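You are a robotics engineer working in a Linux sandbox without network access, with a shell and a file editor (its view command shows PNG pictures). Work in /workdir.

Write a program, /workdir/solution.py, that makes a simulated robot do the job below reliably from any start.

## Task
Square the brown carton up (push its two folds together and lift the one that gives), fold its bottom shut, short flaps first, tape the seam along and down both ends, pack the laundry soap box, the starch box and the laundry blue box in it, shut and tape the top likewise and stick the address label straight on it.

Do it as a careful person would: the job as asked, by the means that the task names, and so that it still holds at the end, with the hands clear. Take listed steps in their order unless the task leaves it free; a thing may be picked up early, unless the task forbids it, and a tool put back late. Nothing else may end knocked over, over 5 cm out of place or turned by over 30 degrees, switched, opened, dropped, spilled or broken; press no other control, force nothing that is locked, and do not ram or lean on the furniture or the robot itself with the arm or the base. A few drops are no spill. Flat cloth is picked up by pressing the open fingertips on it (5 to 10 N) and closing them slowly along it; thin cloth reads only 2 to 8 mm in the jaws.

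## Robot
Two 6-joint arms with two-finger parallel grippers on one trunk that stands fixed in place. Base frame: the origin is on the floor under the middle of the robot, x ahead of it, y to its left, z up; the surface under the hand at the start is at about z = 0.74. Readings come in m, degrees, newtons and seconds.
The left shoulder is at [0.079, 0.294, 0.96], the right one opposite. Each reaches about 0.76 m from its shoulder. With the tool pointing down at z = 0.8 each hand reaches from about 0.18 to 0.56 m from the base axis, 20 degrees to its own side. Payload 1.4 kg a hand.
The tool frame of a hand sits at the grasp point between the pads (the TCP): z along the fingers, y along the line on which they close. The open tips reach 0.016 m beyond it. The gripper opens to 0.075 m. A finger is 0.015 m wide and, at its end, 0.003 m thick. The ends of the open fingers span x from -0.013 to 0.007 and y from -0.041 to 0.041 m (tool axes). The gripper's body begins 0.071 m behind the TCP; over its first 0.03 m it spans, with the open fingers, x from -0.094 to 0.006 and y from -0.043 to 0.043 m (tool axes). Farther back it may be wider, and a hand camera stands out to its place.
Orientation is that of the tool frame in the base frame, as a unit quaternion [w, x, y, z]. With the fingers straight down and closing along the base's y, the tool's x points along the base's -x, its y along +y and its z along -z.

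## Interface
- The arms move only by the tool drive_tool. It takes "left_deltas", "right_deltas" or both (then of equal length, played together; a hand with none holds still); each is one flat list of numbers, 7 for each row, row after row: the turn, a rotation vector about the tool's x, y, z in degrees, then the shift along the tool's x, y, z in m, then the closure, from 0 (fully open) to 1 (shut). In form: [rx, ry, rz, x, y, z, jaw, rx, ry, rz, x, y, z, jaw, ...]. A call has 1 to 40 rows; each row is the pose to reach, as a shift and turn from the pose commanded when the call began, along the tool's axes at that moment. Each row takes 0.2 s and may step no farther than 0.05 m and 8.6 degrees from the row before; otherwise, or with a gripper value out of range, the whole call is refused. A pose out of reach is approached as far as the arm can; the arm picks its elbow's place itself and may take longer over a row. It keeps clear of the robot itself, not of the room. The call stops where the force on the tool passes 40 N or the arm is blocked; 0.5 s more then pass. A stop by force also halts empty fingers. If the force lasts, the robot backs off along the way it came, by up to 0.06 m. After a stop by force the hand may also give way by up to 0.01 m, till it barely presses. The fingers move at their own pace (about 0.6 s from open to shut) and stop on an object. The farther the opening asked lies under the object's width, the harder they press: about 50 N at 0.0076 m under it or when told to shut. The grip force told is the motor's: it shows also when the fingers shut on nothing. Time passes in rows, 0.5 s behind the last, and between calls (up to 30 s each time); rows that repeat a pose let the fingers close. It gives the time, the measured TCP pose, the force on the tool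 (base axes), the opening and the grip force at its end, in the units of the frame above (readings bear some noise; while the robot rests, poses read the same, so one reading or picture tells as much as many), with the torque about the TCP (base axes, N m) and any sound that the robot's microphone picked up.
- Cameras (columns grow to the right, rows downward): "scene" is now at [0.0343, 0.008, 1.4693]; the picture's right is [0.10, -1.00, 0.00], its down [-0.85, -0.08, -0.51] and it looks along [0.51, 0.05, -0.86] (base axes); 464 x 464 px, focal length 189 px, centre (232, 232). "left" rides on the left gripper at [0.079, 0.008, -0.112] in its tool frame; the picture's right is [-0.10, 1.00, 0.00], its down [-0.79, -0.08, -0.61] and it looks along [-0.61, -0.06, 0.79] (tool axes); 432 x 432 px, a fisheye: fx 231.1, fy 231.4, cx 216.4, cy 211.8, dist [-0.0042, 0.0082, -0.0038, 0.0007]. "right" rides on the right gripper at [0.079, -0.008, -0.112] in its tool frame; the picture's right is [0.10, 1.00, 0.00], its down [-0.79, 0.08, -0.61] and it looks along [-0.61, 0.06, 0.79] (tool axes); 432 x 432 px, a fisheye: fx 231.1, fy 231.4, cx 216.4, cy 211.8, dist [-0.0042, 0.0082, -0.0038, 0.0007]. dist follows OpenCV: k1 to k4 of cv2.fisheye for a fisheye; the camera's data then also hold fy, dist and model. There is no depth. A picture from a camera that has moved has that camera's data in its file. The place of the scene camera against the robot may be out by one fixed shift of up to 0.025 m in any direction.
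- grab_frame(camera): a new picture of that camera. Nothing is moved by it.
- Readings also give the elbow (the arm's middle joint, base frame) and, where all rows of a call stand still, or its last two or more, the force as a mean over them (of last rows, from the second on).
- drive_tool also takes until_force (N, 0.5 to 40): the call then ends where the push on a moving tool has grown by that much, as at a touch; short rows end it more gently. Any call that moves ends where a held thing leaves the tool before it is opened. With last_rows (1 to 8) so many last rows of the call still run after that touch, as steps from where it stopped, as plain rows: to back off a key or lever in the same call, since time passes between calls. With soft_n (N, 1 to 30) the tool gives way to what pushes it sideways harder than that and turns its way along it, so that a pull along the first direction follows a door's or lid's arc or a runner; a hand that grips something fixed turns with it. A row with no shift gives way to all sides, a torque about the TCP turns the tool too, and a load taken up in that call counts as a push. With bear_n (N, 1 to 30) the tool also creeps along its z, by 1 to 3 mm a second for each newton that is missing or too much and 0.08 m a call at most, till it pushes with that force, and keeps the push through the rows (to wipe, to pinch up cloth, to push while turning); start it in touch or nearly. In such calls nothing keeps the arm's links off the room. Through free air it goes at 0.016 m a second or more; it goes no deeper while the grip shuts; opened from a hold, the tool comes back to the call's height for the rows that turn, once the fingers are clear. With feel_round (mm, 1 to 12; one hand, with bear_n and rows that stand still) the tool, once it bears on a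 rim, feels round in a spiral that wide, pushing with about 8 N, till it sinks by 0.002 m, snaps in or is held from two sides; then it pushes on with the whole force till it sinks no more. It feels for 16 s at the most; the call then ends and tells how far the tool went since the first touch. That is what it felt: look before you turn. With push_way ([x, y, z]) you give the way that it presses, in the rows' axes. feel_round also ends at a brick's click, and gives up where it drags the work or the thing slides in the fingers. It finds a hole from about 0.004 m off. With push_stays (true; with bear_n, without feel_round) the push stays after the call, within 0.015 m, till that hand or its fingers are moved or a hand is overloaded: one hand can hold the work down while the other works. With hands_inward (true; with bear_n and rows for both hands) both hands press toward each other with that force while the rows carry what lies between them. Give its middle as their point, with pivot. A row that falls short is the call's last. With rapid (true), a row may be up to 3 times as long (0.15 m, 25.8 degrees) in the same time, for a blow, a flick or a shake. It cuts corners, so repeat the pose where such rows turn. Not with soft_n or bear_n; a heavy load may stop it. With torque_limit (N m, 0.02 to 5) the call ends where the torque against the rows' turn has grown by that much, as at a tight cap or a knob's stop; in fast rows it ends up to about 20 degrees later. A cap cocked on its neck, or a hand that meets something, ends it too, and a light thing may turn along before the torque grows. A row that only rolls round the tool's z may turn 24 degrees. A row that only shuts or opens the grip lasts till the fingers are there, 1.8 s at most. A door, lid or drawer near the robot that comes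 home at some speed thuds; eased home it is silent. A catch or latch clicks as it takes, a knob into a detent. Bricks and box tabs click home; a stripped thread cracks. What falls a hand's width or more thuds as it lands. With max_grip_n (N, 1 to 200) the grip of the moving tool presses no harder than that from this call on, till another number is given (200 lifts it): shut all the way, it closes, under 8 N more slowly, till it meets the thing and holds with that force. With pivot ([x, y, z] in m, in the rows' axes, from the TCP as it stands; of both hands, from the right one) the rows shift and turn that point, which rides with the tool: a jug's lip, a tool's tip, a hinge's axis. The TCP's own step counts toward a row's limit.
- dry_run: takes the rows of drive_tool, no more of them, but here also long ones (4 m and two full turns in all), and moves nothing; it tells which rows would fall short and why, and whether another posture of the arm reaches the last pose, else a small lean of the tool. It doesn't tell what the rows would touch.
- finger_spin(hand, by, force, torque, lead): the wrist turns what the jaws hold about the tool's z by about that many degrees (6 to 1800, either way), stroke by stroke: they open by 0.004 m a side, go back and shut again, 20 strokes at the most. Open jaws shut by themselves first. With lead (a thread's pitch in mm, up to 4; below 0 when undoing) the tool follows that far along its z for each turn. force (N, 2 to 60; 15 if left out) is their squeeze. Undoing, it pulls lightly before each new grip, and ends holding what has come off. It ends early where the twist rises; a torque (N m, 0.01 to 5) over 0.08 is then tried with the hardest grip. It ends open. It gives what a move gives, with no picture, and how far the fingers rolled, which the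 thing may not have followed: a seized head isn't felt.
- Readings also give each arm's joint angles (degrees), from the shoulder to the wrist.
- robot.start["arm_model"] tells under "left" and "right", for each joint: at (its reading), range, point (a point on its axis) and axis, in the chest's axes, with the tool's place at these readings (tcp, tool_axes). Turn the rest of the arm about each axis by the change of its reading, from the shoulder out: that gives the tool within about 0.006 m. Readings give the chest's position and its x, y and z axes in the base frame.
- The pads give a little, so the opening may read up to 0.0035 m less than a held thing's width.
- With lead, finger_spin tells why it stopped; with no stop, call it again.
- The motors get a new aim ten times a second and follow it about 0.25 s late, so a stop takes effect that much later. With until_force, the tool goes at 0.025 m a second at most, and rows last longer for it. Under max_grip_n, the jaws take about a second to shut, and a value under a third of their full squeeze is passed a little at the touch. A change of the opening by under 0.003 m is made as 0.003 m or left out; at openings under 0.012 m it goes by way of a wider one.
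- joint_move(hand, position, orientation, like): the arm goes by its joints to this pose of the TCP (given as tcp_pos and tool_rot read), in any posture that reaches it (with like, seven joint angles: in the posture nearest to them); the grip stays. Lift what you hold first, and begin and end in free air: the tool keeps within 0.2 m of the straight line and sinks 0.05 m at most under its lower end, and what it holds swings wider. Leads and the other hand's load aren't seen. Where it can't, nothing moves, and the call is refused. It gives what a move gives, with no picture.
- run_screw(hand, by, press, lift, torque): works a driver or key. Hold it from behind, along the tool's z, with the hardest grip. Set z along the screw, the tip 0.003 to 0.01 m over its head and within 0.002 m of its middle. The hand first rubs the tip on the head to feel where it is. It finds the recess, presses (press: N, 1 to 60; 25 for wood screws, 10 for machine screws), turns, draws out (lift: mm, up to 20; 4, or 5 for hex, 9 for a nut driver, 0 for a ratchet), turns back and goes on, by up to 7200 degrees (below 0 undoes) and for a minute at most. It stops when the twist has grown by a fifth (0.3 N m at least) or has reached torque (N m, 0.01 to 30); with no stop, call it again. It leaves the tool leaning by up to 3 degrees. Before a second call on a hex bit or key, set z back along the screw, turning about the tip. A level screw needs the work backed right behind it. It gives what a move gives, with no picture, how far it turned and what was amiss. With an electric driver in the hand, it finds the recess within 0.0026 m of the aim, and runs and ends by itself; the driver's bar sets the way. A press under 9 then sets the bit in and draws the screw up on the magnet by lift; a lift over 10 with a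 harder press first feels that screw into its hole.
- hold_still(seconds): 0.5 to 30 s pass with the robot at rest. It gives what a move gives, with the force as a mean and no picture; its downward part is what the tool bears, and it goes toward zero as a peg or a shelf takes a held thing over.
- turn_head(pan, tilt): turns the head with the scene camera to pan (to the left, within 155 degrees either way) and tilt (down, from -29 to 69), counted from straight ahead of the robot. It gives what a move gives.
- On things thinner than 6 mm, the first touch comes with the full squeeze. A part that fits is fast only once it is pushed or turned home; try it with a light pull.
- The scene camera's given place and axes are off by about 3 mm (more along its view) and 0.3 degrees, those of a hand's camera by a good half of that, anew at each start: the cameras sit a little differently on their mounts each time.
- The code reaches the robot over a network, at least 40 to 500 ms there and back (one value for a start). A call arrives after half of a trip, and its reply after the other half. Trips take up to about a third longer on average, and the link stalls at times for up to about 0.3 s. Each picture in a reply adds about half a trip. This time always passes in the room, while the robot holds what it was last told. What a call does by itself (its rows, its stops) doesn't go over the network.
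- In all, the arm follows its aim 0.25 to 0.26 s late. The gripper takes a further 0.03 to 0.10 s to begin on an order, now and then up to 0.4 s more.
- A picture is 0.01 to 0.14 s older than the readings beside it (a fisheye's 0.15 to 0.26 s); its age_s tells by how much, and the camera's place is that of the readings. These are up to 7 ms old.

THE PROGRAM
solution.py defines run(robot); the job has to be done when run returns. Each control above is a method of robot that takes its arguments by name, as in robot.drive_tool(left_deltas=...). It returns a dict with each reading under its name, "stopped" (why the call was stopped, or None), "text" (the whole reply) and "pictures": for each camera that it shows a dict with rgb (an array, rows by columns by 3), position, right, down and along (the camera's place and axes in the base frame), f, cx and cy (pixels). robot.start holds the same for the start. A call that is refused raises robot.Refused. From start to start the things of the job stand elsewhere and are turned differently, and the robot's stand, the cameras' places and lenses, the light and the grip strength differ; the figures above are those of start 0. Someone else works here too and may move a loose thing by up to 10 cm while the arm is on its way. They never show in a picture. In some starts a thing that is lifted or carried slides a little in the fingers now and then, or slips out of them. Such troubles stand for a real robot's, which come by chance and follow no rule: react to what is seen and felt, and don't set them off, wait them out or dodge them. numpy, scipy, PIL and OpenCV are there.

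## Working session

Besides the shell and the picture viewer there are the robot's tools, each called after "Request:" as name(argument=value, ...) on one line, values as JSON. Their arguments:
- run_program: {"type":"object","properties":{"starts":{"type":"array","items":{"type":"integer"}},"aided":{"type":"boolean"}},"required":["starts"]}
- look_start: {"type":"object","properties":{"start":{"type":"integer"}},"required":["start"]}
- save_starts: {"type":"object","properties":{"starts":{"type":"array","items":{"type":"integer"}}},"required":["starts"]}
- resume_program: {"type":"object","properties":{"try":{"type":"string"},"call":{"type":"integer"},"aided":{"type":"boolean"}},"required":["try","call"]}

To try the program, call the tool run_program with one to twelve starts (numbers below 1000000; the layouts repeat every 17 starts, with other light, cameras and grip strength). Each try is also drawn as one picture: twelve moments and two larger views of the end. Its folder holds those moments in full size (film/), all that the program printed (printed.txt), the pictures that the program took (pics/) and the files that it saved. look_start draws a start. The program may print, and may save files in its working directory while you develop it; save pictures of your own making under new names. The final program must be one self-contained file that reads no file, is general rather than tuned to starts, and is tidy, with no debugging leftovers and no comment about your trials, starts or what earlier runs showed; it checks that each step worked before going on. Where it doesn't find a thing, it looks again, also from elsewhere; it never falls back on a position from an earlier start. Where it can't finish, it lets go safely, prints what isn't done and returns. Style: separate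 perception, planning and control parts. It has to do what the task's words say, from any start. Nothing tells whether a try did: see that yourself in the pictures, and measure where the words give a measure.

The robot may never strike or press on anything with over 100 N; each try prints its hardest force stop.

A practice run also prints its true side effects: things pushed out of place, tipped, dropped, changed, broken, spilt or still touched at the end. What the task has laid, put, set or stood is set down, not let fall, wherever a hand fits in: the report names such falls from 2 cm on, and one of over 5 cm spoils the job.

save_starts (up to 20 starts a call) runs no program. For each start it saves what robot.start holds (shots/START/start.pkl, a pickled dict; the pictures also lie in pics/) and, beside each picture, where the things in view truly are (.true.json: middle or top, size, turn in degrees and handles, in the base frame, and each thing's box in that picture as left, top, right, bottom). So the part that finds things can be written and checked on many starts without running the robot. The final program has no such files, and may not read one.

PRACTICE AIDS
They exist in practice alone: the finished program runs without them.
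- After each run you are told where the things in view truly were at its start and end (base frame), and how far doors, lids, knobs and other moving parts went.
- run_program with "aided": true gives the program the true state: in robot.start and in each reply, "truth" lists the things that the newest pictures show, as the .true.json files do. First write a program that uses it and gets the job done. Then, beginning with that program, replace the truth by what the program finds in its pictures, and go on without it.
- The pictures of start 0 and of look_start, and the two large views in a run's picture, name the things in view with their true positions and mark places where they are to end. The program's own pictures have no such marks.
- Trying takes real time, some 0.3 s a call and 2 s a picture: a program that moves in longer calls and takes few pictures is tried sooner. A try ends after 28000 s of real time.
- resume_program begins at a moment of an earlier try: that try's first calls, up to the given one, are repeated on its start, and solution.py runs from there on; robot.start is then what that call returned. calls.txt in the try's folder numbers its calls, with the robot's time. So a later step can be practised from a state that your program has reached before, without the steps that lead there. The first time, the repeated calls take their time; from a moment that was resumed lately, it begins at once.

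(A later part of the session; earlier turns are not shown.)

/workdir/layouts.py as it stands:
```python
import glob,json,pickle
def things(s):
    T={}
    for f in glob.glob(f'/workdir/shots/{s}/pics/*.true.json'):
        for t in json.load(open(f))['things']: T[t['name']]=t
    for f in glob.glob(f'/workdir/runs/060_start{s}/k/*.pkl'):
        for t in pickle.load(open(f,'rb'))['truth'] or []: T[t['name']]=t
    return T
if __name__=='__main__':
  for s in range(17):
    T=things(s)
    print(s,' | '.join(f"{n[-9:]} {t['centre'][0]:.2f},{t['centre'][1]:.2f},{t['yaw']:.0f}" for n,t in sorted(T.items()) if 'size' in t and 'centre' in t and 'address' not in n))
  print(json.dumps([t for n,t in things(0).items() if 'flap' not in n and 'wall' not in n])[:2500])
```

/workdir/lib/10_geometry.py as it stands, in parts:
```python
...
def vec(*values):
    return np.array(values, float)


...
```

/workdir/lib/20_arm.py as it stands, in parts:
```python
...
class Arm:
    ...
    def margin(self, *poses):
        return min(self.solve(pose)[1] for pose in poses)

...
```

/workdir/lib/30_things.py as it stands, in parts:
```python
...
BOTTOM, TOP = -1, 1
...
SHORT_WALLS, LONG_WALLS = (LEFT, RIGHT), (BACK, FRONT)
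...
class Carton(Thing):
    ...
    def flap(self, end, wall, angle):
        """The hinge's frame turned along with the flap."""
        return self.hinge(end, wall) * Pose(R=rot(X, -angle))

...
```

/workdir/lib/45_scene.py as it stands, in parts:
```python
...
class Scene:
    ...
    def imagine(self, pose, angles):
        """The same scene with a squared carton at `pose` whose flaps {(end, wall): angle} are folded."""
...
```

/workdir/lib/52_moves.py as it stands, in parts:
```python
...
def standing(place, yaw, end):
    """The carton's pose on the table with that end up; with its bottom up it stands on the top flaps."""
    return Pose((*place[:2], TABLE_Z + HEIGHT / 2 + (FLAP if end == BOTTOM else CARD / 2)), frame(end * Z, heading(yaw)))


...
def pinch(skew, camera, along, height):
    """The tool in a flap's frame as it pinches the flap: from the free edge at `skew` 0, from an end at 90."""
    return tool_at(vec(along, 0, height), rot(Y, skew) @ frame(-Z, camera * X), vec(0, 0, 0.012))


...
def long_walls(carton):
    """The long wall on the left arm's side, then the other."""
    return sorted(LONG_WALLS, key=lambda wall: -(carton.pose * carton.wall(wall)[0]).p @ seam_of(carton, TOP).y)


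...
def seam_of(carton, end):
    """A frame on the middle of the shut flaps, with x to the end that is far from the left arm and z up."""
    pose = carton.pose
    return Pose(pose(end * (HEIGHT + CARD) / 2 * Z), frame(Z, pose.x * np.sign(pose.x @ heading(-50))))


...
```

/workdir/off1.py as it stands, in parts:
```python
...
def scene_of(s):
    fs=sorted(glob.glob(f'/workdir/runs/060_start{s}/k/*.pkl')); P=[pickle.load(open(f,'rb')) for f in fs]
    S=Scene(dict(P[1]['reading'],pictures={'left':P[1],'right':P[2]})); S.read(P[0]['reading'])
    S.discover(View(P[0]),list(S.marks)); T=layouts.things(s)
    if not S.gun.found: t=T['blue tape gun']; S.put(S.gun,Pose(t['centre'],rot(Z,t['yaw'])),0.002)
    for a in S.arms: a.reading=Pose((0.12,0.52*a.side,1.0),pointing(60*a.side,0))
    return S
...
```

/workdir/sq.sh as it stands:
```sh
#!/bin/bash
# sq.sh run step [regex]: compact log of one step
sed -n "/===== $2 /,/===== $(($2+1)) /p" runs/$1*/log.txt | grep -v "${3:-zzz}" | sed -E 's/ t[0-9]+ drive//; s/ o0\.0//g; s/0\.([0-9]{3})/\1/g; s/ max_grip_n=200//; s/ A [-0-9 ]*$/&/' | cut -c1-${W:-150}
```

View /workdir/v/m.png

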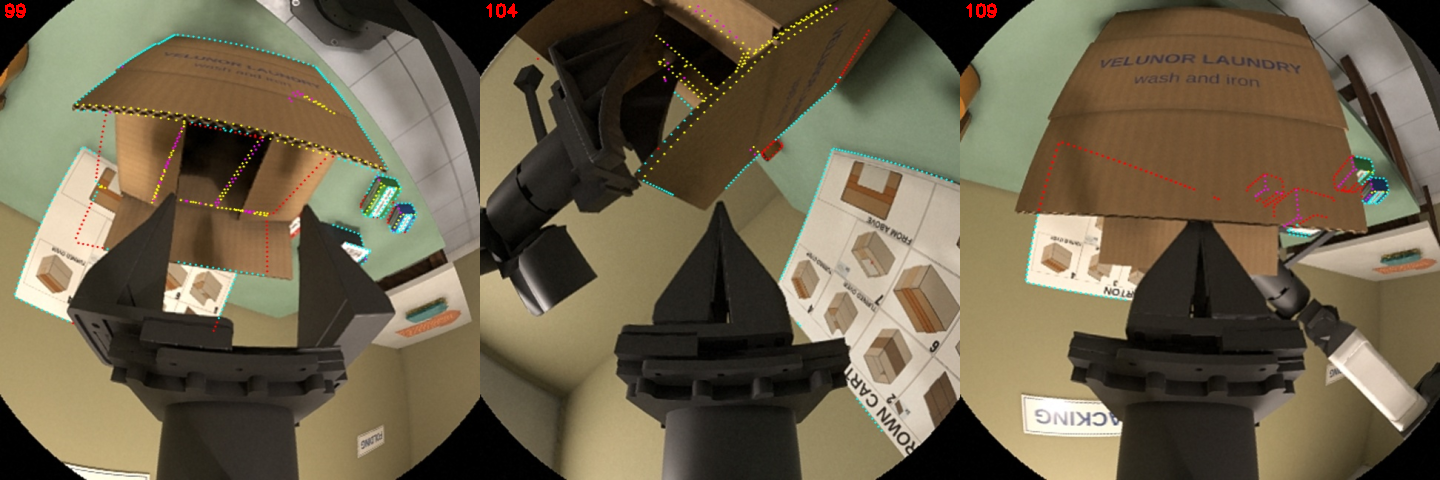

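Request:
resume_program(try="069_start0", call=97, aided=true)

```text
start 0: the program ran to its end; ended at 219 s after 39 calls; force stops 0; side effects: order carton back is still touched; picture: runs/071_start0/film.png
truly, at the start (base frame, m): brown carton middle [0.445, -0.088, 0.742], turned -88.0 degrees; laundry soap box middle [0.358, 0.17, 0.755], turned -145.0 degrees; brown carton inside top [0.403, -0.09, 0.813], turned -88.0 degrees; starch box middle [0.535, 0.088, 0.758], turned -168.0 degrees; laundry blue box middle [0.346, 0.267, 0.757], turned 44.0 degrees; address label middle [0.499, 0.217, 0.815], turned -71.0 degrees; brown carton left bottom flap middle [0.364, -0.061, 0.748], turned to 0.0 degrees (shut 90.0, open 0.0); label feeder middle [0.523, 0.225, 0.777], turned -71.0 degrees; brown carton front bottom flap middle [0.361, -0.092, 0.742], turned to 0.0 degrees (shut 90.0, open 0.0); brown carton left wall middle [0.444, -0.058, 0.748], turned to 2.0 degrees (shut 90.0, open 0.0); brown carton back bottom flap middle [0.366, -0.231, 0.751], turned to 0.0 degrees (shut 90.0, open 0.0); brown carton back wall middle [0.45, -0.228, 0.751], turned to 178.0 degrees (shut 90.0, open 0.0); brown carton left top flap middle [0.524, -0.055, 0.748], turned to 0.0 degrees (shut 90.0, open 0.0); brown carton front top flap middle [0.529, -0.085, 0.742], turned to 0.0 degrees (shut 90.0, open 0.0); brown carton back top flap middle [0.534, -0.225, 0.751], turned to 0.0 degrees (shut 90.0, open 0.0)
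truly, at the end (base frame, m): brown carton middle [0.291, -0.231, 0.859], turned -57.0 degrees; laundry soap box middle [0.358, 0.17, 0.755], turned -145.0 degrees; brown carton inside top [0.351, -0.191, 0.901], turned -57.0 degrees; starch box middle [0.535, 0.088, 0.758], turned -168.0 degrees; laundry blue box middle [0.346, 0.267, 0.757], turned 44.0 degrees; address label middle [0.499, 0.217, 0.815], turned -71.0 degrees; brown carton front bottom flap middle [0.291, -0.231, 0.943], turned to -1.3 degrees (shut 90.0, open 0.0); brown carton back wall middle [0.415, -0.158, 0.859], turned to 93.1 degrees (shut 90.0, open 0.0); brown carton back bottom flap middle [0.419, -0.156, 0.943], turned to -6.4 degrees (shut 90.0, open 0.0); brown carton left bottom flap middle [0.315, -0.139, 0.913], turned to 74.6 degrees (shut 90.0, open 0.0); brown carton left wall middle [0.298, -0.109, 0.859], turned to 86.9 degrees (shut 90.0, open 0.0); brown carton right bottom flap middle [0.392, -0.25, 0.913], turned to 74.0 degrees (shut 90.0, open 0.0); brown carton back top flap middle [0.415, -0.158, 0.775], turned to 0.1 degrees (shut 90.0, open 0.0); brown carton left top flap middle [0.298, -0.109, 0.779], turned to -0.0 degrees (shut 90.0, open 0.0); brown carton front top flap middle [0.292, -0.23, 0.775], turned to 1.1 degrees (shut 90.0, open 0.0); brown carton right top flap middle [0.409, -0.28, 0.779], turned to 0.0 degrees (shut 90.0, open 0.0)
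truly, parts that move: brown carton left bottom flap turns from 90 (shut) to 0 (open) degrees: 0 at the start, 0 to 142.9 on the way, 74.6 at the end; brown carton front bottom flap turns from 90 (shut) to 0 (open) degrees: 0 at the start, -1.5 to 0.1 on the way, -1.3 at the end; brown carton left wall turns from 90 (shut) to 0 (open) degrees: 2 at the start, 2 to 135.1 on the way, 86.9 at the end; brown carton back bottom flap turns from 90 (shut) to 0 (open) degrees: 0 at the start, -18.9 to 0 on the way, -6.4 at the end; brown carton back wall turns from 90 (shut) to 0 (open) degrees: 178 at the start, 45 to 178 on the way, 93.1 at the end; brown carton left top flap turns from 90 (shut) to 0 (open) degrees: 0 at the start, 0 to 0 on the way, -0 at the end; brown carton front top flap turns from 90 (shut) to 0 (open) degrees: 0 at the start, 0 to 6.9 on the way, 1.1 at the end; brown carton back top flap turns from 90 (shut) to 0 (open) degrees: 0 at the start, -0.4 to 0.5 on the way, 0.1 at the end
FAILED 6 fold the long flaps of the bottom the carton is not where it should be
```

```bash
cd /workdir; W=170 ./sq.sh 071_start0 6 | sed -n 12,36p
```

```text
107 R3 R[374 -183 934 F -1 -0 2 o74.5] B79,-4,80,-1
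108 R3 R[372 -185 917 F 1 -0 3 o74.5] B94,-4,94,-1 @338 -198 859 y-63 t90
109 R2 R[371 -186 912 F -1 0 2 o74.5] B99,-4,99,-1 T0,0,?,2 @337 -199 859 y-63 t90
110 L3 L[249 540 988 F -2 -2 -0 o26.6] 
111 L3 L[375 496 982 F -1 -1 -1 o20.6] 
112 L3 L[476 410 980 F 2 1 1 o17.5] 
113 L3 L[539 291 979 F 1 0 0 o14.7] B99,-4,100,-1
114 L3 L[559 159 981 F 1 -1 1 o9.1] 
115 L3 L[537 027 984 F -4 0 0 o4.2] 
116 L3 L[475 -091 984 F -2 2 0] 
117 L1 L[475 -091 984 F -0 1 -0] 
118 look left gun 16/0.15 carton 88/0.65 [-3 4 1] A 75 87 -4 88 0 0 0 0 0
119 L2 L[460 -096 985 F 6 -3 -0] 
120 L3 L[445 -105 988 F -2 2 -0] B101,-2,101,-1 @331 -202 859 y-63 t87
121 L3 L[428 -112 977 F 5 -1 1] B103,-1,103,-1 T0,0,?,4 @321 -207 858 y-62 t83
122 L3 L[417 -118 964 F 7 2 1] B104,-5,103,-1 T0,0,?,7 @311 -213 857 y-62 t82
123 L3 L[405 -122 945 F 5 1 0] B102,-9,101,-1 T0,0,?,2 @295 -225 859 y-59 t89
124 L3 L[399 -122 923 F 5 1 3] B101,-11,100,-1 @292 -228 859 y-58 t90
125 L3 L[399 -119 900 F 1 1 2] B101,-12,100,-1 T0,0,?,1
126 L1 L[399 -119 899 F 1 1 2] B101,-11,100,-1
127 R3 R[374 -184 953 F -0 -1 -2 o74.5] B75,-6,74,-1 @292 -230 859 y-57 t90
128 R3 R[374 -185 995 F -1 -0 -2 o74.5] 
129 R2 R[374 -185 1.011 F -3 -2 -1 o74.5] 
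130 R3 R[313 -244 1.036 F 1 -0 0 o37.4] 
131 R3 R[307 -222 973 F -1 -0 -0] @291 -231 859 y-57 t90
```

```bash
cd /workdir; cat off1.py | head -30; cat fake.py | head -70
```

```text
from dev import *
import layouts
def scene_of(s):
    fs=sorted(glob.glob(f'/workdir/runs/060_start{s}/k/*.pkl')); P=[pickle.load(open(f,'rb')) for f in fs]
    S=Scene(dict(P[1]['reading'],pictures={'left':P[1],'right':P[2]})); S.read(P[0]['reading'])
    S.discover(View(P[0]),list(S.marks)); T=layouts.things(s)
    if not S.gun.found: t=T['blue tape gun']; S.put(S.gun,Pose(t['centre'],rot(Z,t['yaw'])),0.002)
    for a in S.arms: a.reading=Pose((0.12,0.52*a.side,1.0),pointing(60*a.side,0))
    return S
if __name__=='__main__':
  for s in range(12):
    S=scene_of(s); t=time.time(); tb=S.table; near=tb.corners()[:,0].min()
    try:
        l,r,slide=plan_squaring(S,148); slide=slide.round(2); print(s,f'edge {near:.2f} c',S.carton.pose.p[:2].round(2),round(yaw_of(S.carton.pose.z)),slide,'L',round(l.cost,1),list(l.values.values()),'R',round(r.cost,1),list(r.values.values()),round(time.time()-t,1))
    except Failed as e: print(s,e)
"""kinematic dry run: fake.py layouts..."""
from off1 import *
import inspect,traceback
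class SPY:
    say=staticmethod(lambda *a:0)
import dev; dev.SPY=SPY
class Fake:
    class Refused(Exception): pass
    def __init__(s,job): s.job=job; s.t=0; s.n=0; s.out=[]
    def reply(s):
        r={'text':'heard: snap','stopped':None}
        for a in s.job.scene.arms:
            p=a.reading_at(a.joints_read(s.cmd[a])-s.job.hands.give[a]); r[a.name+'_tcp_pos']=p.p; r[a.name+'_tool_rot']=np.roll(Rotation.from_matrix(p.R).as_quat(),1); r[a.name+'_opening']=s.o[a]; r[a.name+'_force']=[0,0,0]
        return r
    def drive_tool(s,**k):
        s.n+=1
        for a in s.job.scene.arms:
            if a.name+'_deltas' in k:
                rows=np.reshape(k[a.name+'_deltas'],(-1,7)); P=[s.cmd[a]*Pose(r[3:6],from_rotvec(r[:3])) for r in rows]
                J=np.array([a.joints_read(p) for p in P]); m=min((J-JOINT_LOW).min(),(JOINT_HIGH-J).min(),J[:,2].min()-16)
                who=[f.function for f in inspect.stack() if f.filename.endswith('job.py')][-1]
                if m<1: s.out.append(f'{who}:{a.name[0]}m{m:.0f}j{np.argmin(np.minimum(J-JOINT_LOW-[0,0,14,0,0,0],JOINT_HIGH-J).min(0))+1}')
                for p,q in zip([s.cmd[a]]+P,P):
                    d=p.gap(q)
                    if d[0]>0.05 or d[1]>8.6: s.out.append(f'{who}: row too long {d}')
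                s.cmd[a]=P[-1]; o=0.075*(1-rows[-1,6])
                if o>0.001 or s.job.hands.jaw[a]>0.001:
                    w=[f.frame.f_locals['width'] for f in inspect.stack() if 'width' in f.frame.f_locals]; s.o[a]=o if o>0.001 or 'max_grip_n' not in k else w[0] if w else 0 if 'label' in who else 0.003
        s.t+=0.2*len(rows)+0.9; return s.reply()
    def hold_still(s,seconds): s.t+=seconds; return s.reply()
    def turn_head(s,**k): return s.reply()
def one(s):
    S=scene_of(s); J=Job.__new__(Job); J.scene=S; R=Fake(J); J.hands=Hands(R,S); J.gun_home=J.gun_rest=None; J.packed=[]; R.cmd={a:a.reading for a in S.arms}; R.o={a:0.075 for a in S.arms}
    def look(arm=None): R.t+=1.3; return {t:(100,0.9) for t in S.marks}
    J.hands.look=look; t=time.time()
    for i,(name,step) in list(enumerate(J.steps()))[1:]:
        try: step()
        except Failed as e: R.out.append(f'FAILED {i} {name}: {e} @'+' '.join(f'{f.name}:{f.lineno}' for f in traceback.extract_tb(e.__traceback__)[1:])); break
    return f'{s} sim {R.t:.0f} calls {R.n} real {time.time()-t:.0f} '+' '.join(dict.fromkeys(R.out))
if __name__=='__main__':
    from multiprocessing import Pool
    for o in Pool(2).imap(one,[int(a) for a in sys.argv[1:]] or range(12)): print(o,flush=True)
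```

```bash
cd /workdir; cat > off5.py <<'E'
from off1 import *
S=scene_of(0)
for b in S.boxes: b.found=False
def end_pinch(C,end,wall,a,skew,camera,inset):
    hinge=C.pose*C.hinge(end,wall); near=-np.sign(hinge.x@seam_of(C,end).x)
    return C.pose*C.flap(end,wall,a)*pinch(near*skew,near*camera,near*(0.097-inset),0.056)
for end in (BOTTOM,TOP):
  for place,yaw in (((0.41,-0.15),-52),((0.38,-0.17),-60),((0.44,-0.19),-45),((0.40,-0.10),-52),((0.47,-0.15),-45)):
    I=S.imagine(standing(vec(*place),yaw,end),{**{(end,w):80 for w in SHORT_WALLS},**{(BOTTOM,w):90 for w in range(4) if end==TOP}}); C=I.carton
    for wall in long_walls(C):
      out=[]
      for camera in (1,-1):
        for skew in (30,45,60,75,90):
            ms=[S.left.margin(end_pinch(C,end,wall,a,skew,camera,0.024)) for a in range(-5,90,5)]
            ok=[a for a,m in zip(range(-5,90,5),ms) if m>4]
            out.append(f'{skew}:{ok[0]}..{ok[-1]}' if ok else '-')
        out.append('|')
      print(end,place,yaw,wall,*out)
E
OMP_NUM_THREADS=1 python3 off5.py
```

```text
-1 (0.41, -0.15) -52 3 30:-5..85 45:-5..85 60:-5..85 75:-5..85 90:-5..65 | 30:85..85 45:80..85 60:75..80 75:70..70 - |
-1 (0.41, -0.15) -52 1 30:-5..85 45:-5..85 60:-5..85 75:-5..85 90:-5..65 | 30:85..85 45:80..85 60:70..80 75:70..70 - |
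-1 (0.38, -0.17) -60 3 30:-5..85 45:-5..85 60:-5..85 75:-5..80 90:-5..65 | 30:85..85 45:75..85 60:70..80 75:70..70 - |
-1 (0.38, -0.17) -60 1 30:-5..85 45:-5..85 60:-5..85 75:-5..85 90:-5..65 | - 45:80..85 60:75..80 75:70..70 - |
-1 (0.44, -0.19) -45 3 30:-5..85 45:-5..85 60:-5..85 75:-5..85 90:-5..85 | - 45:80..85 60:75..85 75:70..85 90:70..75 |
-1 (0.44, -0.19) -45 1 30:10..85 45:-5..85 60:-5..85 75:-5..85 90:-5..85 | 30:80..85 45:75..85 60:70..85 75:70..85 90:70..85 |
-1 (0.4, -0.1) -52 3 30:-5..85 45:-5..85 60:-5..85 75:-5..75 90:-5..50 | 30:85..85 45:80..80 60:70..75 - - |
-1 (0.4, -0.1) -52 1 30:-5..85 45:-5..85 60:-5..85 75:-5..75 90:-5..50 | - 45:80..85 60:75..75 - - |
-1 (0.47, -0.15) -45 3 30:-5..85 45:-5..85 60:-5..85 75:-5..85 90:-5..85 | - 45:80..85 60:75..85 75:70..80 - |
-1 (0.47, -0.15) -45 1 30:-5..85 45:-5..85 60:-5..85 75:-5..85 90:-5..80 | 30:85..85 45:75..85 60:70..85 75:70..85 90:70..85 |
1 (0.41, -0.15) -52 1 30:-5..85 45:-5..85 60:-5..80 75:-5..65 - | 30:85..85 45:80..80 - - - |
1 (0.41, -0.15) -52 3 30:-5..85 45:-5..85 60:-5..80 75:-5..65 - | 30:85..85 45:80..80 60:70..70 - - |
1 (0.38, -0.17) -60 1 30:-5..85 45:-5..85 60:-5..80 75:-5..65 90:-5..5 | 30:85..85 45:75..80 - - - |
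1 (0.38, -0.17) -60 3 30:-5..85 45:-5..85 60:-5..85 75:-5..70 - | - 45:80..80 - - - |
1 (0.44, -0.19) -45 1 30:-5..85 45:-5..85 60:-5..85 75:-5..85 90:-5..50 | - 45:80..85 60:75..80 - - |
1 (0.44, -0.19) -45 3 30:-5..85 45:-5..85 60:-5..85 75:-5..75 90:-5..45 | 30:80..85 45:75..85 60:70..75 - - |
1 (0.4, -0.1) -52 1 30:-5..85 45:-5..85 60:-5..75 75:-5..55 - | 30:85..85 - - - - |
1 (0.4, -0.1) -52 3 30:-5..85 45:-5..85 60:-5..75 75:-5..55 - | - 45:80..80 - - - |
1 (0.47, -0.15) -45 1 30:-5..85 45:-5..85 60:-5..85 75:-5..80 90:-5..35 | - 45:80..85 60:75..75 - - |
1 (0.47, -0.15) -45 3 30:-5..85 45:-5..85 60:-5..85 75:-5..75 90:-5..35 | 30:85..85 45:75..85 60:70..75 - - |
```

```bash
cd /workdir; for r in runs/06[5-9]* runs/070*; do n=$(grep -c "RES" $r/log.txt); echo -n "$r:$n "; done; echo; grep -h "RES\|GROUND\|CONFIG" runs/06[78]*/log.txt | cut -d'#' -f2 | cut -c1-90 | tail -42; W=140 ./sq.sh 069_start0 2 | sed -n 2,12p;  grep touch runs/069*/log.txt runs/070*/log.txt | cut -c1-140
```

```text
runs/065_start0:0 runs/066_start14:0 runs/067_start0:0 runs/068_start0:0 runs/068_start12:0 runs/068_start14:0 runs/068_start9:0 runs/069_start0:0 runs/069_start12:0 runs/069_start14:0 runs/069_start9:0 runs/070_start12:8 
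20 # plan_squaring left c1.0 fore=30 turn=15 lean=38 high_lean=35 right c0.0 fore=15 turn=0 lean=38 high_lean=35 (0s)
21 L27 L[432 044 801 F 1 1 0] 
22 look left carton 97/0.91 [-3 6 -0] soap 25/0.76 [-4 6 -0] starch 18/0.93 [-2 7 -0] A 2 0 0 0 0 0 0 0 0
23 R9 R[449 -350 795 F 2 -1 -1] 
24 look right gun 60/0.57 carton 99/0.87 [-3 2 -0] A 2 0 0 0 0 0 0 0 0
25 L3 R3 L[429 026 781 F -1 1 1] R[455 -350 772 F -2 2 2] 
26 look left carton 91/0.88 [-3 6 -1] soap 21/0.81 [-4 6 -0] starch 13/0.92 [-2 7 -0] A 2 0 0 0 0 0 0 0 0
27 look right gun 49/0.47 carton 94/0.85 [-4 3 -0] A 2 0 0 0 0 0 0 0 0
28 L3 R3 L[428 019 774 F -1 1 3] R[454 -347 755 F 0 -1 1] 
29 R2 R[452 -344 754 F 2 -1 -1] 
30 R2 R[454 -347 754 F -1 1 2] 
runs/069_start0/log.txt:32 # touch [ 2.256 -1.521 -1.829] [ 6.55  -0.988 -0.609]
runs/069_start12/log.txt:35 # touch [ 2.685 -1.926 -2.427] [ 7.354 -2.127 -0.928]
runs/069_start12/log.txt:46 # touch [ 1.629 -2.429 -3.001] [ 8.926 -3.379 -1.023]
runs/069_start14/log.txt:32 # touch [ 3.488  2.35  -0.994] [10.233 -0.082 -1.511]
runs/069_start14/log.txt:44 # touch [ 2.915  1.615 -0.968] [11.623 -3.048 -1.751]
runs/069_start14/log.txt:55 # touch [ 2.523  1.676 -2.081] [11.3   -0.391 -1.754]
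runs/069_start9/log.txt:31 # touch [ 1.64  -0.862 -1.468] [ 3.496 -0.713 -1.906]
runs/069_start9/log.txt:43 # touch [ 1.196 -1.631 -1.517] [ 5.06  -1.686 -0.816]
runs/069_start9/log.txt:55 # touch [ 1.004 -1.194 -2.604] [ 4.992  0.323 -0.789]
```

```bash
cd /workdir; grep -h "RES\|GROUND\|CONFIG\|FAIL" runs/070*/log.txt | cut -d'#' -f2 | cut -c1-110
```

```text
 CONFIG (45, 30, 38) (0, 15, 38)
 GROUND -0.0023278429616774288 -0.0001697248209321378
 RES 0 0.001 measured 0.6 0.7 [2.0, 0, 2.0, 1]
 RES 0 0.003 measured 0.9 1.1 [2.0, 0, 2.0, 1]
 RES 0 0.005 measured 0.9 6.9 [2.0, 0, 2.0, 1]
 RES 0 0.007 measured 0.9 6.8 [2.0, 0, 4.5, 0]
 RES 0 0.009 measured 0.9 7.1 [2.0, 1, 5.0, 0]
 RES 0.003 0.003 measured 4.0 3.7 [2.0, 0, 2.0, 1]
 RES 0.003 0.005 measured 11.2 6.9 [2.0, 0, 2.0, 0]
 RES 0.003 0.007 measured 9.7 10.0 [2.0, 0, 2.0, 0]
 CONFIG (30, 0, 38) (15, 0, 38)
 FAILED Failed('a move was stopped: stopped in row 2 (left hand): the force on the tool passed its limit at 48
```

```bash
cd /workdir; grep -l label exp/e*.py; cat exp/e45.py exp/e46.py | cut -c1-330; sed -n '/^def search/,$p' lib/40_perception.py; grep -n "^def \|^class \|    def " lib/40_perception.py | tr '\n' ';' | cut -c1-1500
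```

```text
exp/e43.py
exp/e44.py
exp/e45.py
exp/e46.py
def main(S,A,K):
    cal0(A); h='left'; C=K['C']; F=seam(C,BOTTOM); lab=lambda: (F.inv()(S.truth['address label']['centre']).round(3),[S.truth['address label'][k] for k in ('yaw','tilt','foot_top_z')])
    L=F*Pose((0,0.028,0.003),rot(Z,-90)); P=L*label_grip(0,15,-1); u=F.R[:,0]; S.say(reach_margin(h,P,P.shifted(0.06*Z)),yaw_of(u))
    view_with(S,A,'right',F(vec(-0.02,0,0.02)),-100,25,0.26)
    Q=P.shifted(0.07*Z+0.008*u)
    A.travel(h,Q,room(S,['address label'])+C.blocks()); settle(A,h,Q); off=A.goal(h).p-Q.p; A.look('right'); S.say(lab())
    for d in (0.045*Z+0.007*u,0.025*Z+0.003*u,0.008*Z,-0.002*Z):
        A.move(h,P.shifted(d+off),speed=0.03); A.look('right'); S.say(d,lab(),F.inv()(A.pose(h)(0.012*Z)),A.reading.get('text','')[-30:])
    A.move(h,(P.shifted(off+0.005*Z),jaw_for(0.014)),speed=0.01); A.wait(0.7); A.look('right'); S.say('open',lab())
    A.shift(h,-0.03*u,speed=0.03); A.look('right'); S.say('back',lab())
    A.shift(h,-0.02*u+0.05*Z,speed=0.05); A.look('right'); S.say('up',lab(),S.where())
def main(S,A,K):
    base=[Block(Pose((0.6,0,0.7)),(0.9,2,0.28)),Block(Pose((0,0,1.0)),(0.1,0.1,1.2)),Block(Pose((0,0,0.7)),(0.33,0.8,0.32))]
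    home=lambda h: A.travel(h,Pose((0.25,0.42*SIDE[h],1.0),DOWN),base,OPEN)
    for h in sorted(HANDS,key=lambda h:-SIDE[h]*A.pose(h).p[1]): home(h)
    A.reading=S.turn_head(pan=-10,tilt=50); A.look('scene'); A.look('left'); A.look('right')
    T=dict(S.truth); B=base+[Block(Pose(t['centre'],rot(Z,t['yaw'])),t['size']) for n,t in T.items() if 'leaflet' in n]
    c=vec(*T['brown carton']['centre']); u=heading(T['brown carton']['yaw'])
    for h,targets in (('left',[c-0.05*u,T['laundry soap box']['centre'],T['address label']['centre']]),('right',[c+0.2*u,T['blue tape gun']['centre']])):
        for t in targets:
            t=vec(*t); az=yaw_of(t-arm_base(h))
            for f in (10,20,30,40,50):
                P=Pose(t+0.14*Z+0.02*heading(az),level(az,f))
                if reach_margin(h,P)>6:
                    try: A.travel(h,P,B,OPEN); A.look(h)
                    except StepFailed as e: S.say(e)
                    break
        A.look('scene'); home(h)
def search(view, thing, colour, table, covered):
    """The pose on the table at which the thing's colours fit the view best, outside of the pixels `covered`; or None."""
    pixels = np.moveaxis(np.mgrid[:view.rgb.shape[0], :view.rgb.shape[1]][::-1], 0, -1)
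    level = np.mean([block.pose.p[2] for block in thing.blocks()])
    on_table = np.all(np.abs(table.pose.inv()(view.on_level(pixels, level))[..., :2]) < table.size[:2] / 2 + 0.03, axis=-1)
    labels, count = ndimage.label(cv2.morphologyEx(np.uint8((view.shares[colour] > 0.5) & on_table & ~covered), cv2.MORPH_CLOSE, np.ones((5, 5))))
    sizes = np.bincount(labels.ravel())[1:]
    evidence = np.pad((view.shares - 0.3 * (1 + view.shares[TABLETOP])) * ~covered, ((0, 0), (20, 20), (20, 20))).astype(np.float32)
    best, best_score, start = None, 0.0, thing.pose
    key = start.inv()(np.mean([block.pose.p for block in thing.blocks() if block.colour == colour], axis=0))
    for blob in np.argsort(-sizes)[:3]:
        seed = view.on_level(pixels[labels == blob + 1].mean(axis=0), start(key)[2])
        for yaw in np.arange(-thing.symmetry / 2, thing.symmetry / 2, 10):
            pose = tool_at(seed, rot(Z, yaw) @ start.R, key)
            canvas = paint(view, thing.blocks(pose))
            left, top, width, height = cv2.boundingRect(np.uint8(canvas >= 0))
            patch = canvas[top:top + height, left:left + width]
            if width == 0:
                continue
            fit = sum(cv2.matchTemplate(evidence[c, top:top + height + 40, left:left + width + 40], np.float32(patch == c), cv2.TM_CCORR)
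                      for c in np.unique(patch[patch >= 0]))
            _, score, _, shift = cv2.minMaxLoc(fit)
            if score > max(best_score, 0.04 * np.sum(patch >= 0)):
                best, best_score = tool_at(view.on_level(view.project(seed) + shift - 20, seed[2]), pose.R, key), score
    return best
7:def ramp(x, low, high):;11:def colour_shares(rgb):;29:class View:;32:    def __init__(self, picture):;42:    def _bent(self, angle):;45:    def project(self, points):;52:    def rays(self, pixels):;58:    def on_level(self, pixels, z):;62:    def shows(self, pixels):;66:    def hidden(self, points, balls):;75:def sample(image, pixels):;84:class Outline:;87:    def __init__(self, view, things, balls):;107:        def beside(offset):;127:    def world(solids, block, local):;130:    def points(self, blocks):;133:    def candidates(self, view, reach, count=5):;154:def match_edges(outline, where, quality, slopes, start, tries):;177:class Mount:;182:    def __init__(self):;185:    def set(self, values):;188:    def true(self, given):;192:class Belief:;195:    def __init__(self, unknowns):;201:    def slots_of(self, unknown):;204:    def loosen(self, unknown, spread, first=0):;208:    def renew(self, unknown, spread, first=0):;213:    def spread(self, unknown):;216:    def snapshot(self):;219:    def restore(self, snapshot):;223:    def _values(self):;226:    def _set(self, values):;230:    def _slopes(self, view, outline, carrier, camera):;246:    def update(self, view, carrier, camera, things, balls):;272:def find_table(view):;284:def paint(view, blocks):;292:def search(view, thing, colour, table, covered):;
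```

```bash
cd /workdir; cat exp/e44.py | cut -c1-420; sed -n '192,291p' lib/40_perception.py
```

```text
def main(S,A,K):
    cal0(A); h='left'; C=K['C']; t=S.truth['address label']; L=Pose(t['centre'],rot(Z,t['yaw']))
    P=L*label_grip(0,13,-1); Q=P.shifted(-0.04*L.R[:,1]); lab=lambda: {k:v for k,v in S.truth['address label'].items() if k!='name'}
    A.travel(h,Q,room(S,['address label'])+C.blocks(),jaw_for(0.026)); settle(A,h,Q); A.look(h)
    A.shift(h,P.p-Q.p,speed=0.04); settle(A,h,P); A.look(h); A.grip(h,SHUT); A.look(h); S.say(lab(),A.opening(h))
    G=A.goal(h)
    for d in (vec(0,-0.005,0.01),vec(0,-0.02,0.03),vec(0,-0.05,0.06),vec(0,-0.03,0.14)):
        A.move(h,G.shifted(L.R@d),speed=0.03); A.look('scene'); S.say(d,lab(),A.force(h))
    A.look(h); view_with(S,A,'right',vec(*S.truth['address label']['centre']),-90,20,0.25)
class Belief:
    """One Kalman filter over the errors of the cameras and arms and the places of all things."""

    def __init__(self, unknowns):
        self.unknowns = unknowns
        stops = np.cumsum([len(unknown.values) for unknown in unknowns])
        self.slots = [np.arange(stop - len(unknown.values), stop) for unknown, stop in zip(unknowns, stops)]
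        self.cov = np.zeros((stops[-1], stops[-1]))

    def slots_of(self, unknown):
        return self.slots[self.unknowns.index(unknown)]

    def loosen(self, unknown, spread, first=0):
        slots = self.slots_of(unknown)[first:first + len(spread)]
        self.cov[slots, slots] += np.square(spread)

    def renew(self, unknown, spread, first=0):
        slots = self.slots_of(unknown)[first:first + len(spread)]
        self.cov[slots], self.cov[:, slots] = 0, 0
        self.loosen(unknown, spread, first)

    def spread(self, unknown):
        return np.sqrt(np.diag(self.cov)[self.slots_of(unknown)])

    def snapshot(self):
        return self._values(), self.cov.copy()

    def restore(self, snapshot):
        self._set(snapshot[0].copy())
        self.cov = snapshot[1].copy()

    def _values(self):
        return np.concatenate([unknown.values for unknown in self.unknowns])

    def _set(self, values):
        for unknown, slots in zip(self.unknowns, self.slots):
            unknown.set(values[slots])

    def _slopes(self, view, outline, carrier, camera):
        """Pixels by which each point of the outline moves along its normal for a unit of each unknown."""
        blocks = [thing.blocks() for thing in outline.things]
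        slopes = np.zeros((len(outline.pixels), len(self.cov)))
        for unknown, slots in zip(self.unknowns, self.slots):
            moved = [unknown in (thing, thing.holder) and np.any(outline.owner == index) for index, thing in enumerate(outline.things)]
            values = unknown.values
            for slot in slots[np.diag(self.cov)[slots] > 0] if unknown is carrier or any(moved) else ():
                unknown.set(values + 1e-3 * (step := math.sqrt(self.cov[slot, slot])) * (slots == slot))
                view.pose = camera()
                points = outline.points([thing.blocks() if go else old for thing, go, old in zip(outline.things, moved, blocks)])
                slopes[:, slot] = ((view.project(points) - outline.pixels) * outline.normal).sum(axis=1) / (1e-3 * step)
            unknown.set(values)
        view.pose = camera()
        return slopes

    def update(self, view, carrier, camera, things, balls):
        """Fits the things' edges to a view. Returns for each thing how much of its border is in view and the share found."""
        prior = self._values()
        power, axes = np.linalg.eigh(self.cov)
        root = axes[:, power > 1e-13] * np.sqrt(power[power > 1e-13])
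        z = np.zeros(root.shape[1])
        for attempt in range(5):
            view.pose = camera()
            outline = Outline(view, things, balls())
            if len(outline.pixels) < 8:
                self._set(prior)
                return {thing: (0, 0.0) for thing in things}
            slopes = self._slopes(view, outline, carrier, camera) @ root
            spread = np.percentile(np.linalg.norm(slopes, axis=1), 97)
            tries = 10 if attempt < 2 and spread > 1.5 else 1
            where, quality = outline.candidates(view, int(np.clip(3 * spread if tries > 1 else 0, 6, 70)))
            before, (z, matched, stiffness) = z, match_edges(outline, where, quality, slopes, z, tries)
            self._set(prior + root @ z)
            if np.abs(slopes @ (z - before)).max() < 1.5:
                break
        self.cov = root @ np.linalg.solve(stiffness, root.T)
        view.pose, view.outline, view.matched = camera(), outline, matched
        borders = [outline.border & (outline.owner == index) for index in range(len(things))]
        return {thing: (int(border.sum()), float(matched[border].sum() / max(border.sum(), 1))) for thing, border in zip(things, borders)}


def find_table(view):
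    """The table top as a block, or None."""
    green = cv2.morphologyEx(np.uint8(view.shares[TABLETOP] > 0.5), cv2.MORPH_OPEN, np.ones((5, 5)))
    labels, count = ndimage.label(green)
    sizes = np.bincount(labels.ravel())[1:]
    if count == 0 or sizes.max() < 3000:
        return None
    pixels = np.argwhere(np.isin(labels, 1 + np.flatnonzero(sizes > 0.2 * sizes.max())))[:, ::-1]
    middle, size, yaw = cv2.minAreaRect(np.float32(view.on_level(pixels, TABLE_Z)[:, :2]))
    return Block(Pose((*middle, TABLE_Z - 0.05), rot(Z, yaw)), (size[0] - 0.012, size[1] - 0.012, 0.1), TABLETOP)


def paint(view, blocks):
    """The colour that the blocks give each pixel of a view without a fisheye, or -1."""
    canvas = np.full(view.rgb.shape[:2], -1, np.int16)
    for block in blocks:
        cv2.fillConvexPoly(canvas, cv2.convexHull(np.int32(view.project(block.corners()) * 16)), block.colour, shift=4)
    return canvas
```

```bash
cd /workdir; grep -l "Roll3" exp/e*.py; for f in $(grep -l Roll3 exp/e*.py | tail -3); do echo "## $f"; cat $f | cut -c1-520; done; grep -l "turn(S" exp/e*.py
```

```text
exp/e41.py
## exp/e41.py
def main(S,A,K):
    cal0(A); S.end='b'; C=K['C']; h='right'; F=seam(C,BOTTOM)
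    R=K['R']=Roll3(S,A,F,0*Z); R.sync(-0.092,0.012,35,-2,-8)
    gun=carried(A.pose('right'),GUN_BALLS); at=F(vec(0.02,0.03,0)); B=room(S,['blue tape gun'])
    _,P,info=anchor_pose('left',at,B,np.vstack([A.balls('right'),gun])); S.say(info)
    A.travel('left',P.shifted(0.03*Z),B+C.blocks()+[Block(Pose(b[:3]),[1.6*b[3]]*3) for b in gun],SHUT); A.rest('left')
    A.move('left',P,pressing('left',P,-14*Z),speed=0.04); see(S,A,K)
    R.go((-0.096,0.012,42,-2,-4,'x'),(-0.098,0.012,48,-2,-1,'x'),(-0.106,0.014,53,-2,0,'xz'),(-0.118,0.012,56,-2,0,'xz'),(-0.122,0.0,57,-1,-1,'xz'),(-0.12,-0.008,57,0,-2,'xz'),(-0.116,-0.01,57,3,-2,'z'),(-0.116,-0.025,56,4,-2,'z'),(-0.116,-0.04,55,4,-2,'z'),(-0.116,-0.055,53,4,-2,'z'))
    see(S,A,K)
    R.go((-0.116,-0.06,48,4,-1,'z'),(-0.117,-0.06,42,5,0,'z'),(-0.12,-0.06,36,6,0,'z'),(-0.123,-0.06,30,6,0,'z'))
    see(S,A,K)
exp/e11.py
exp/e12.py
```

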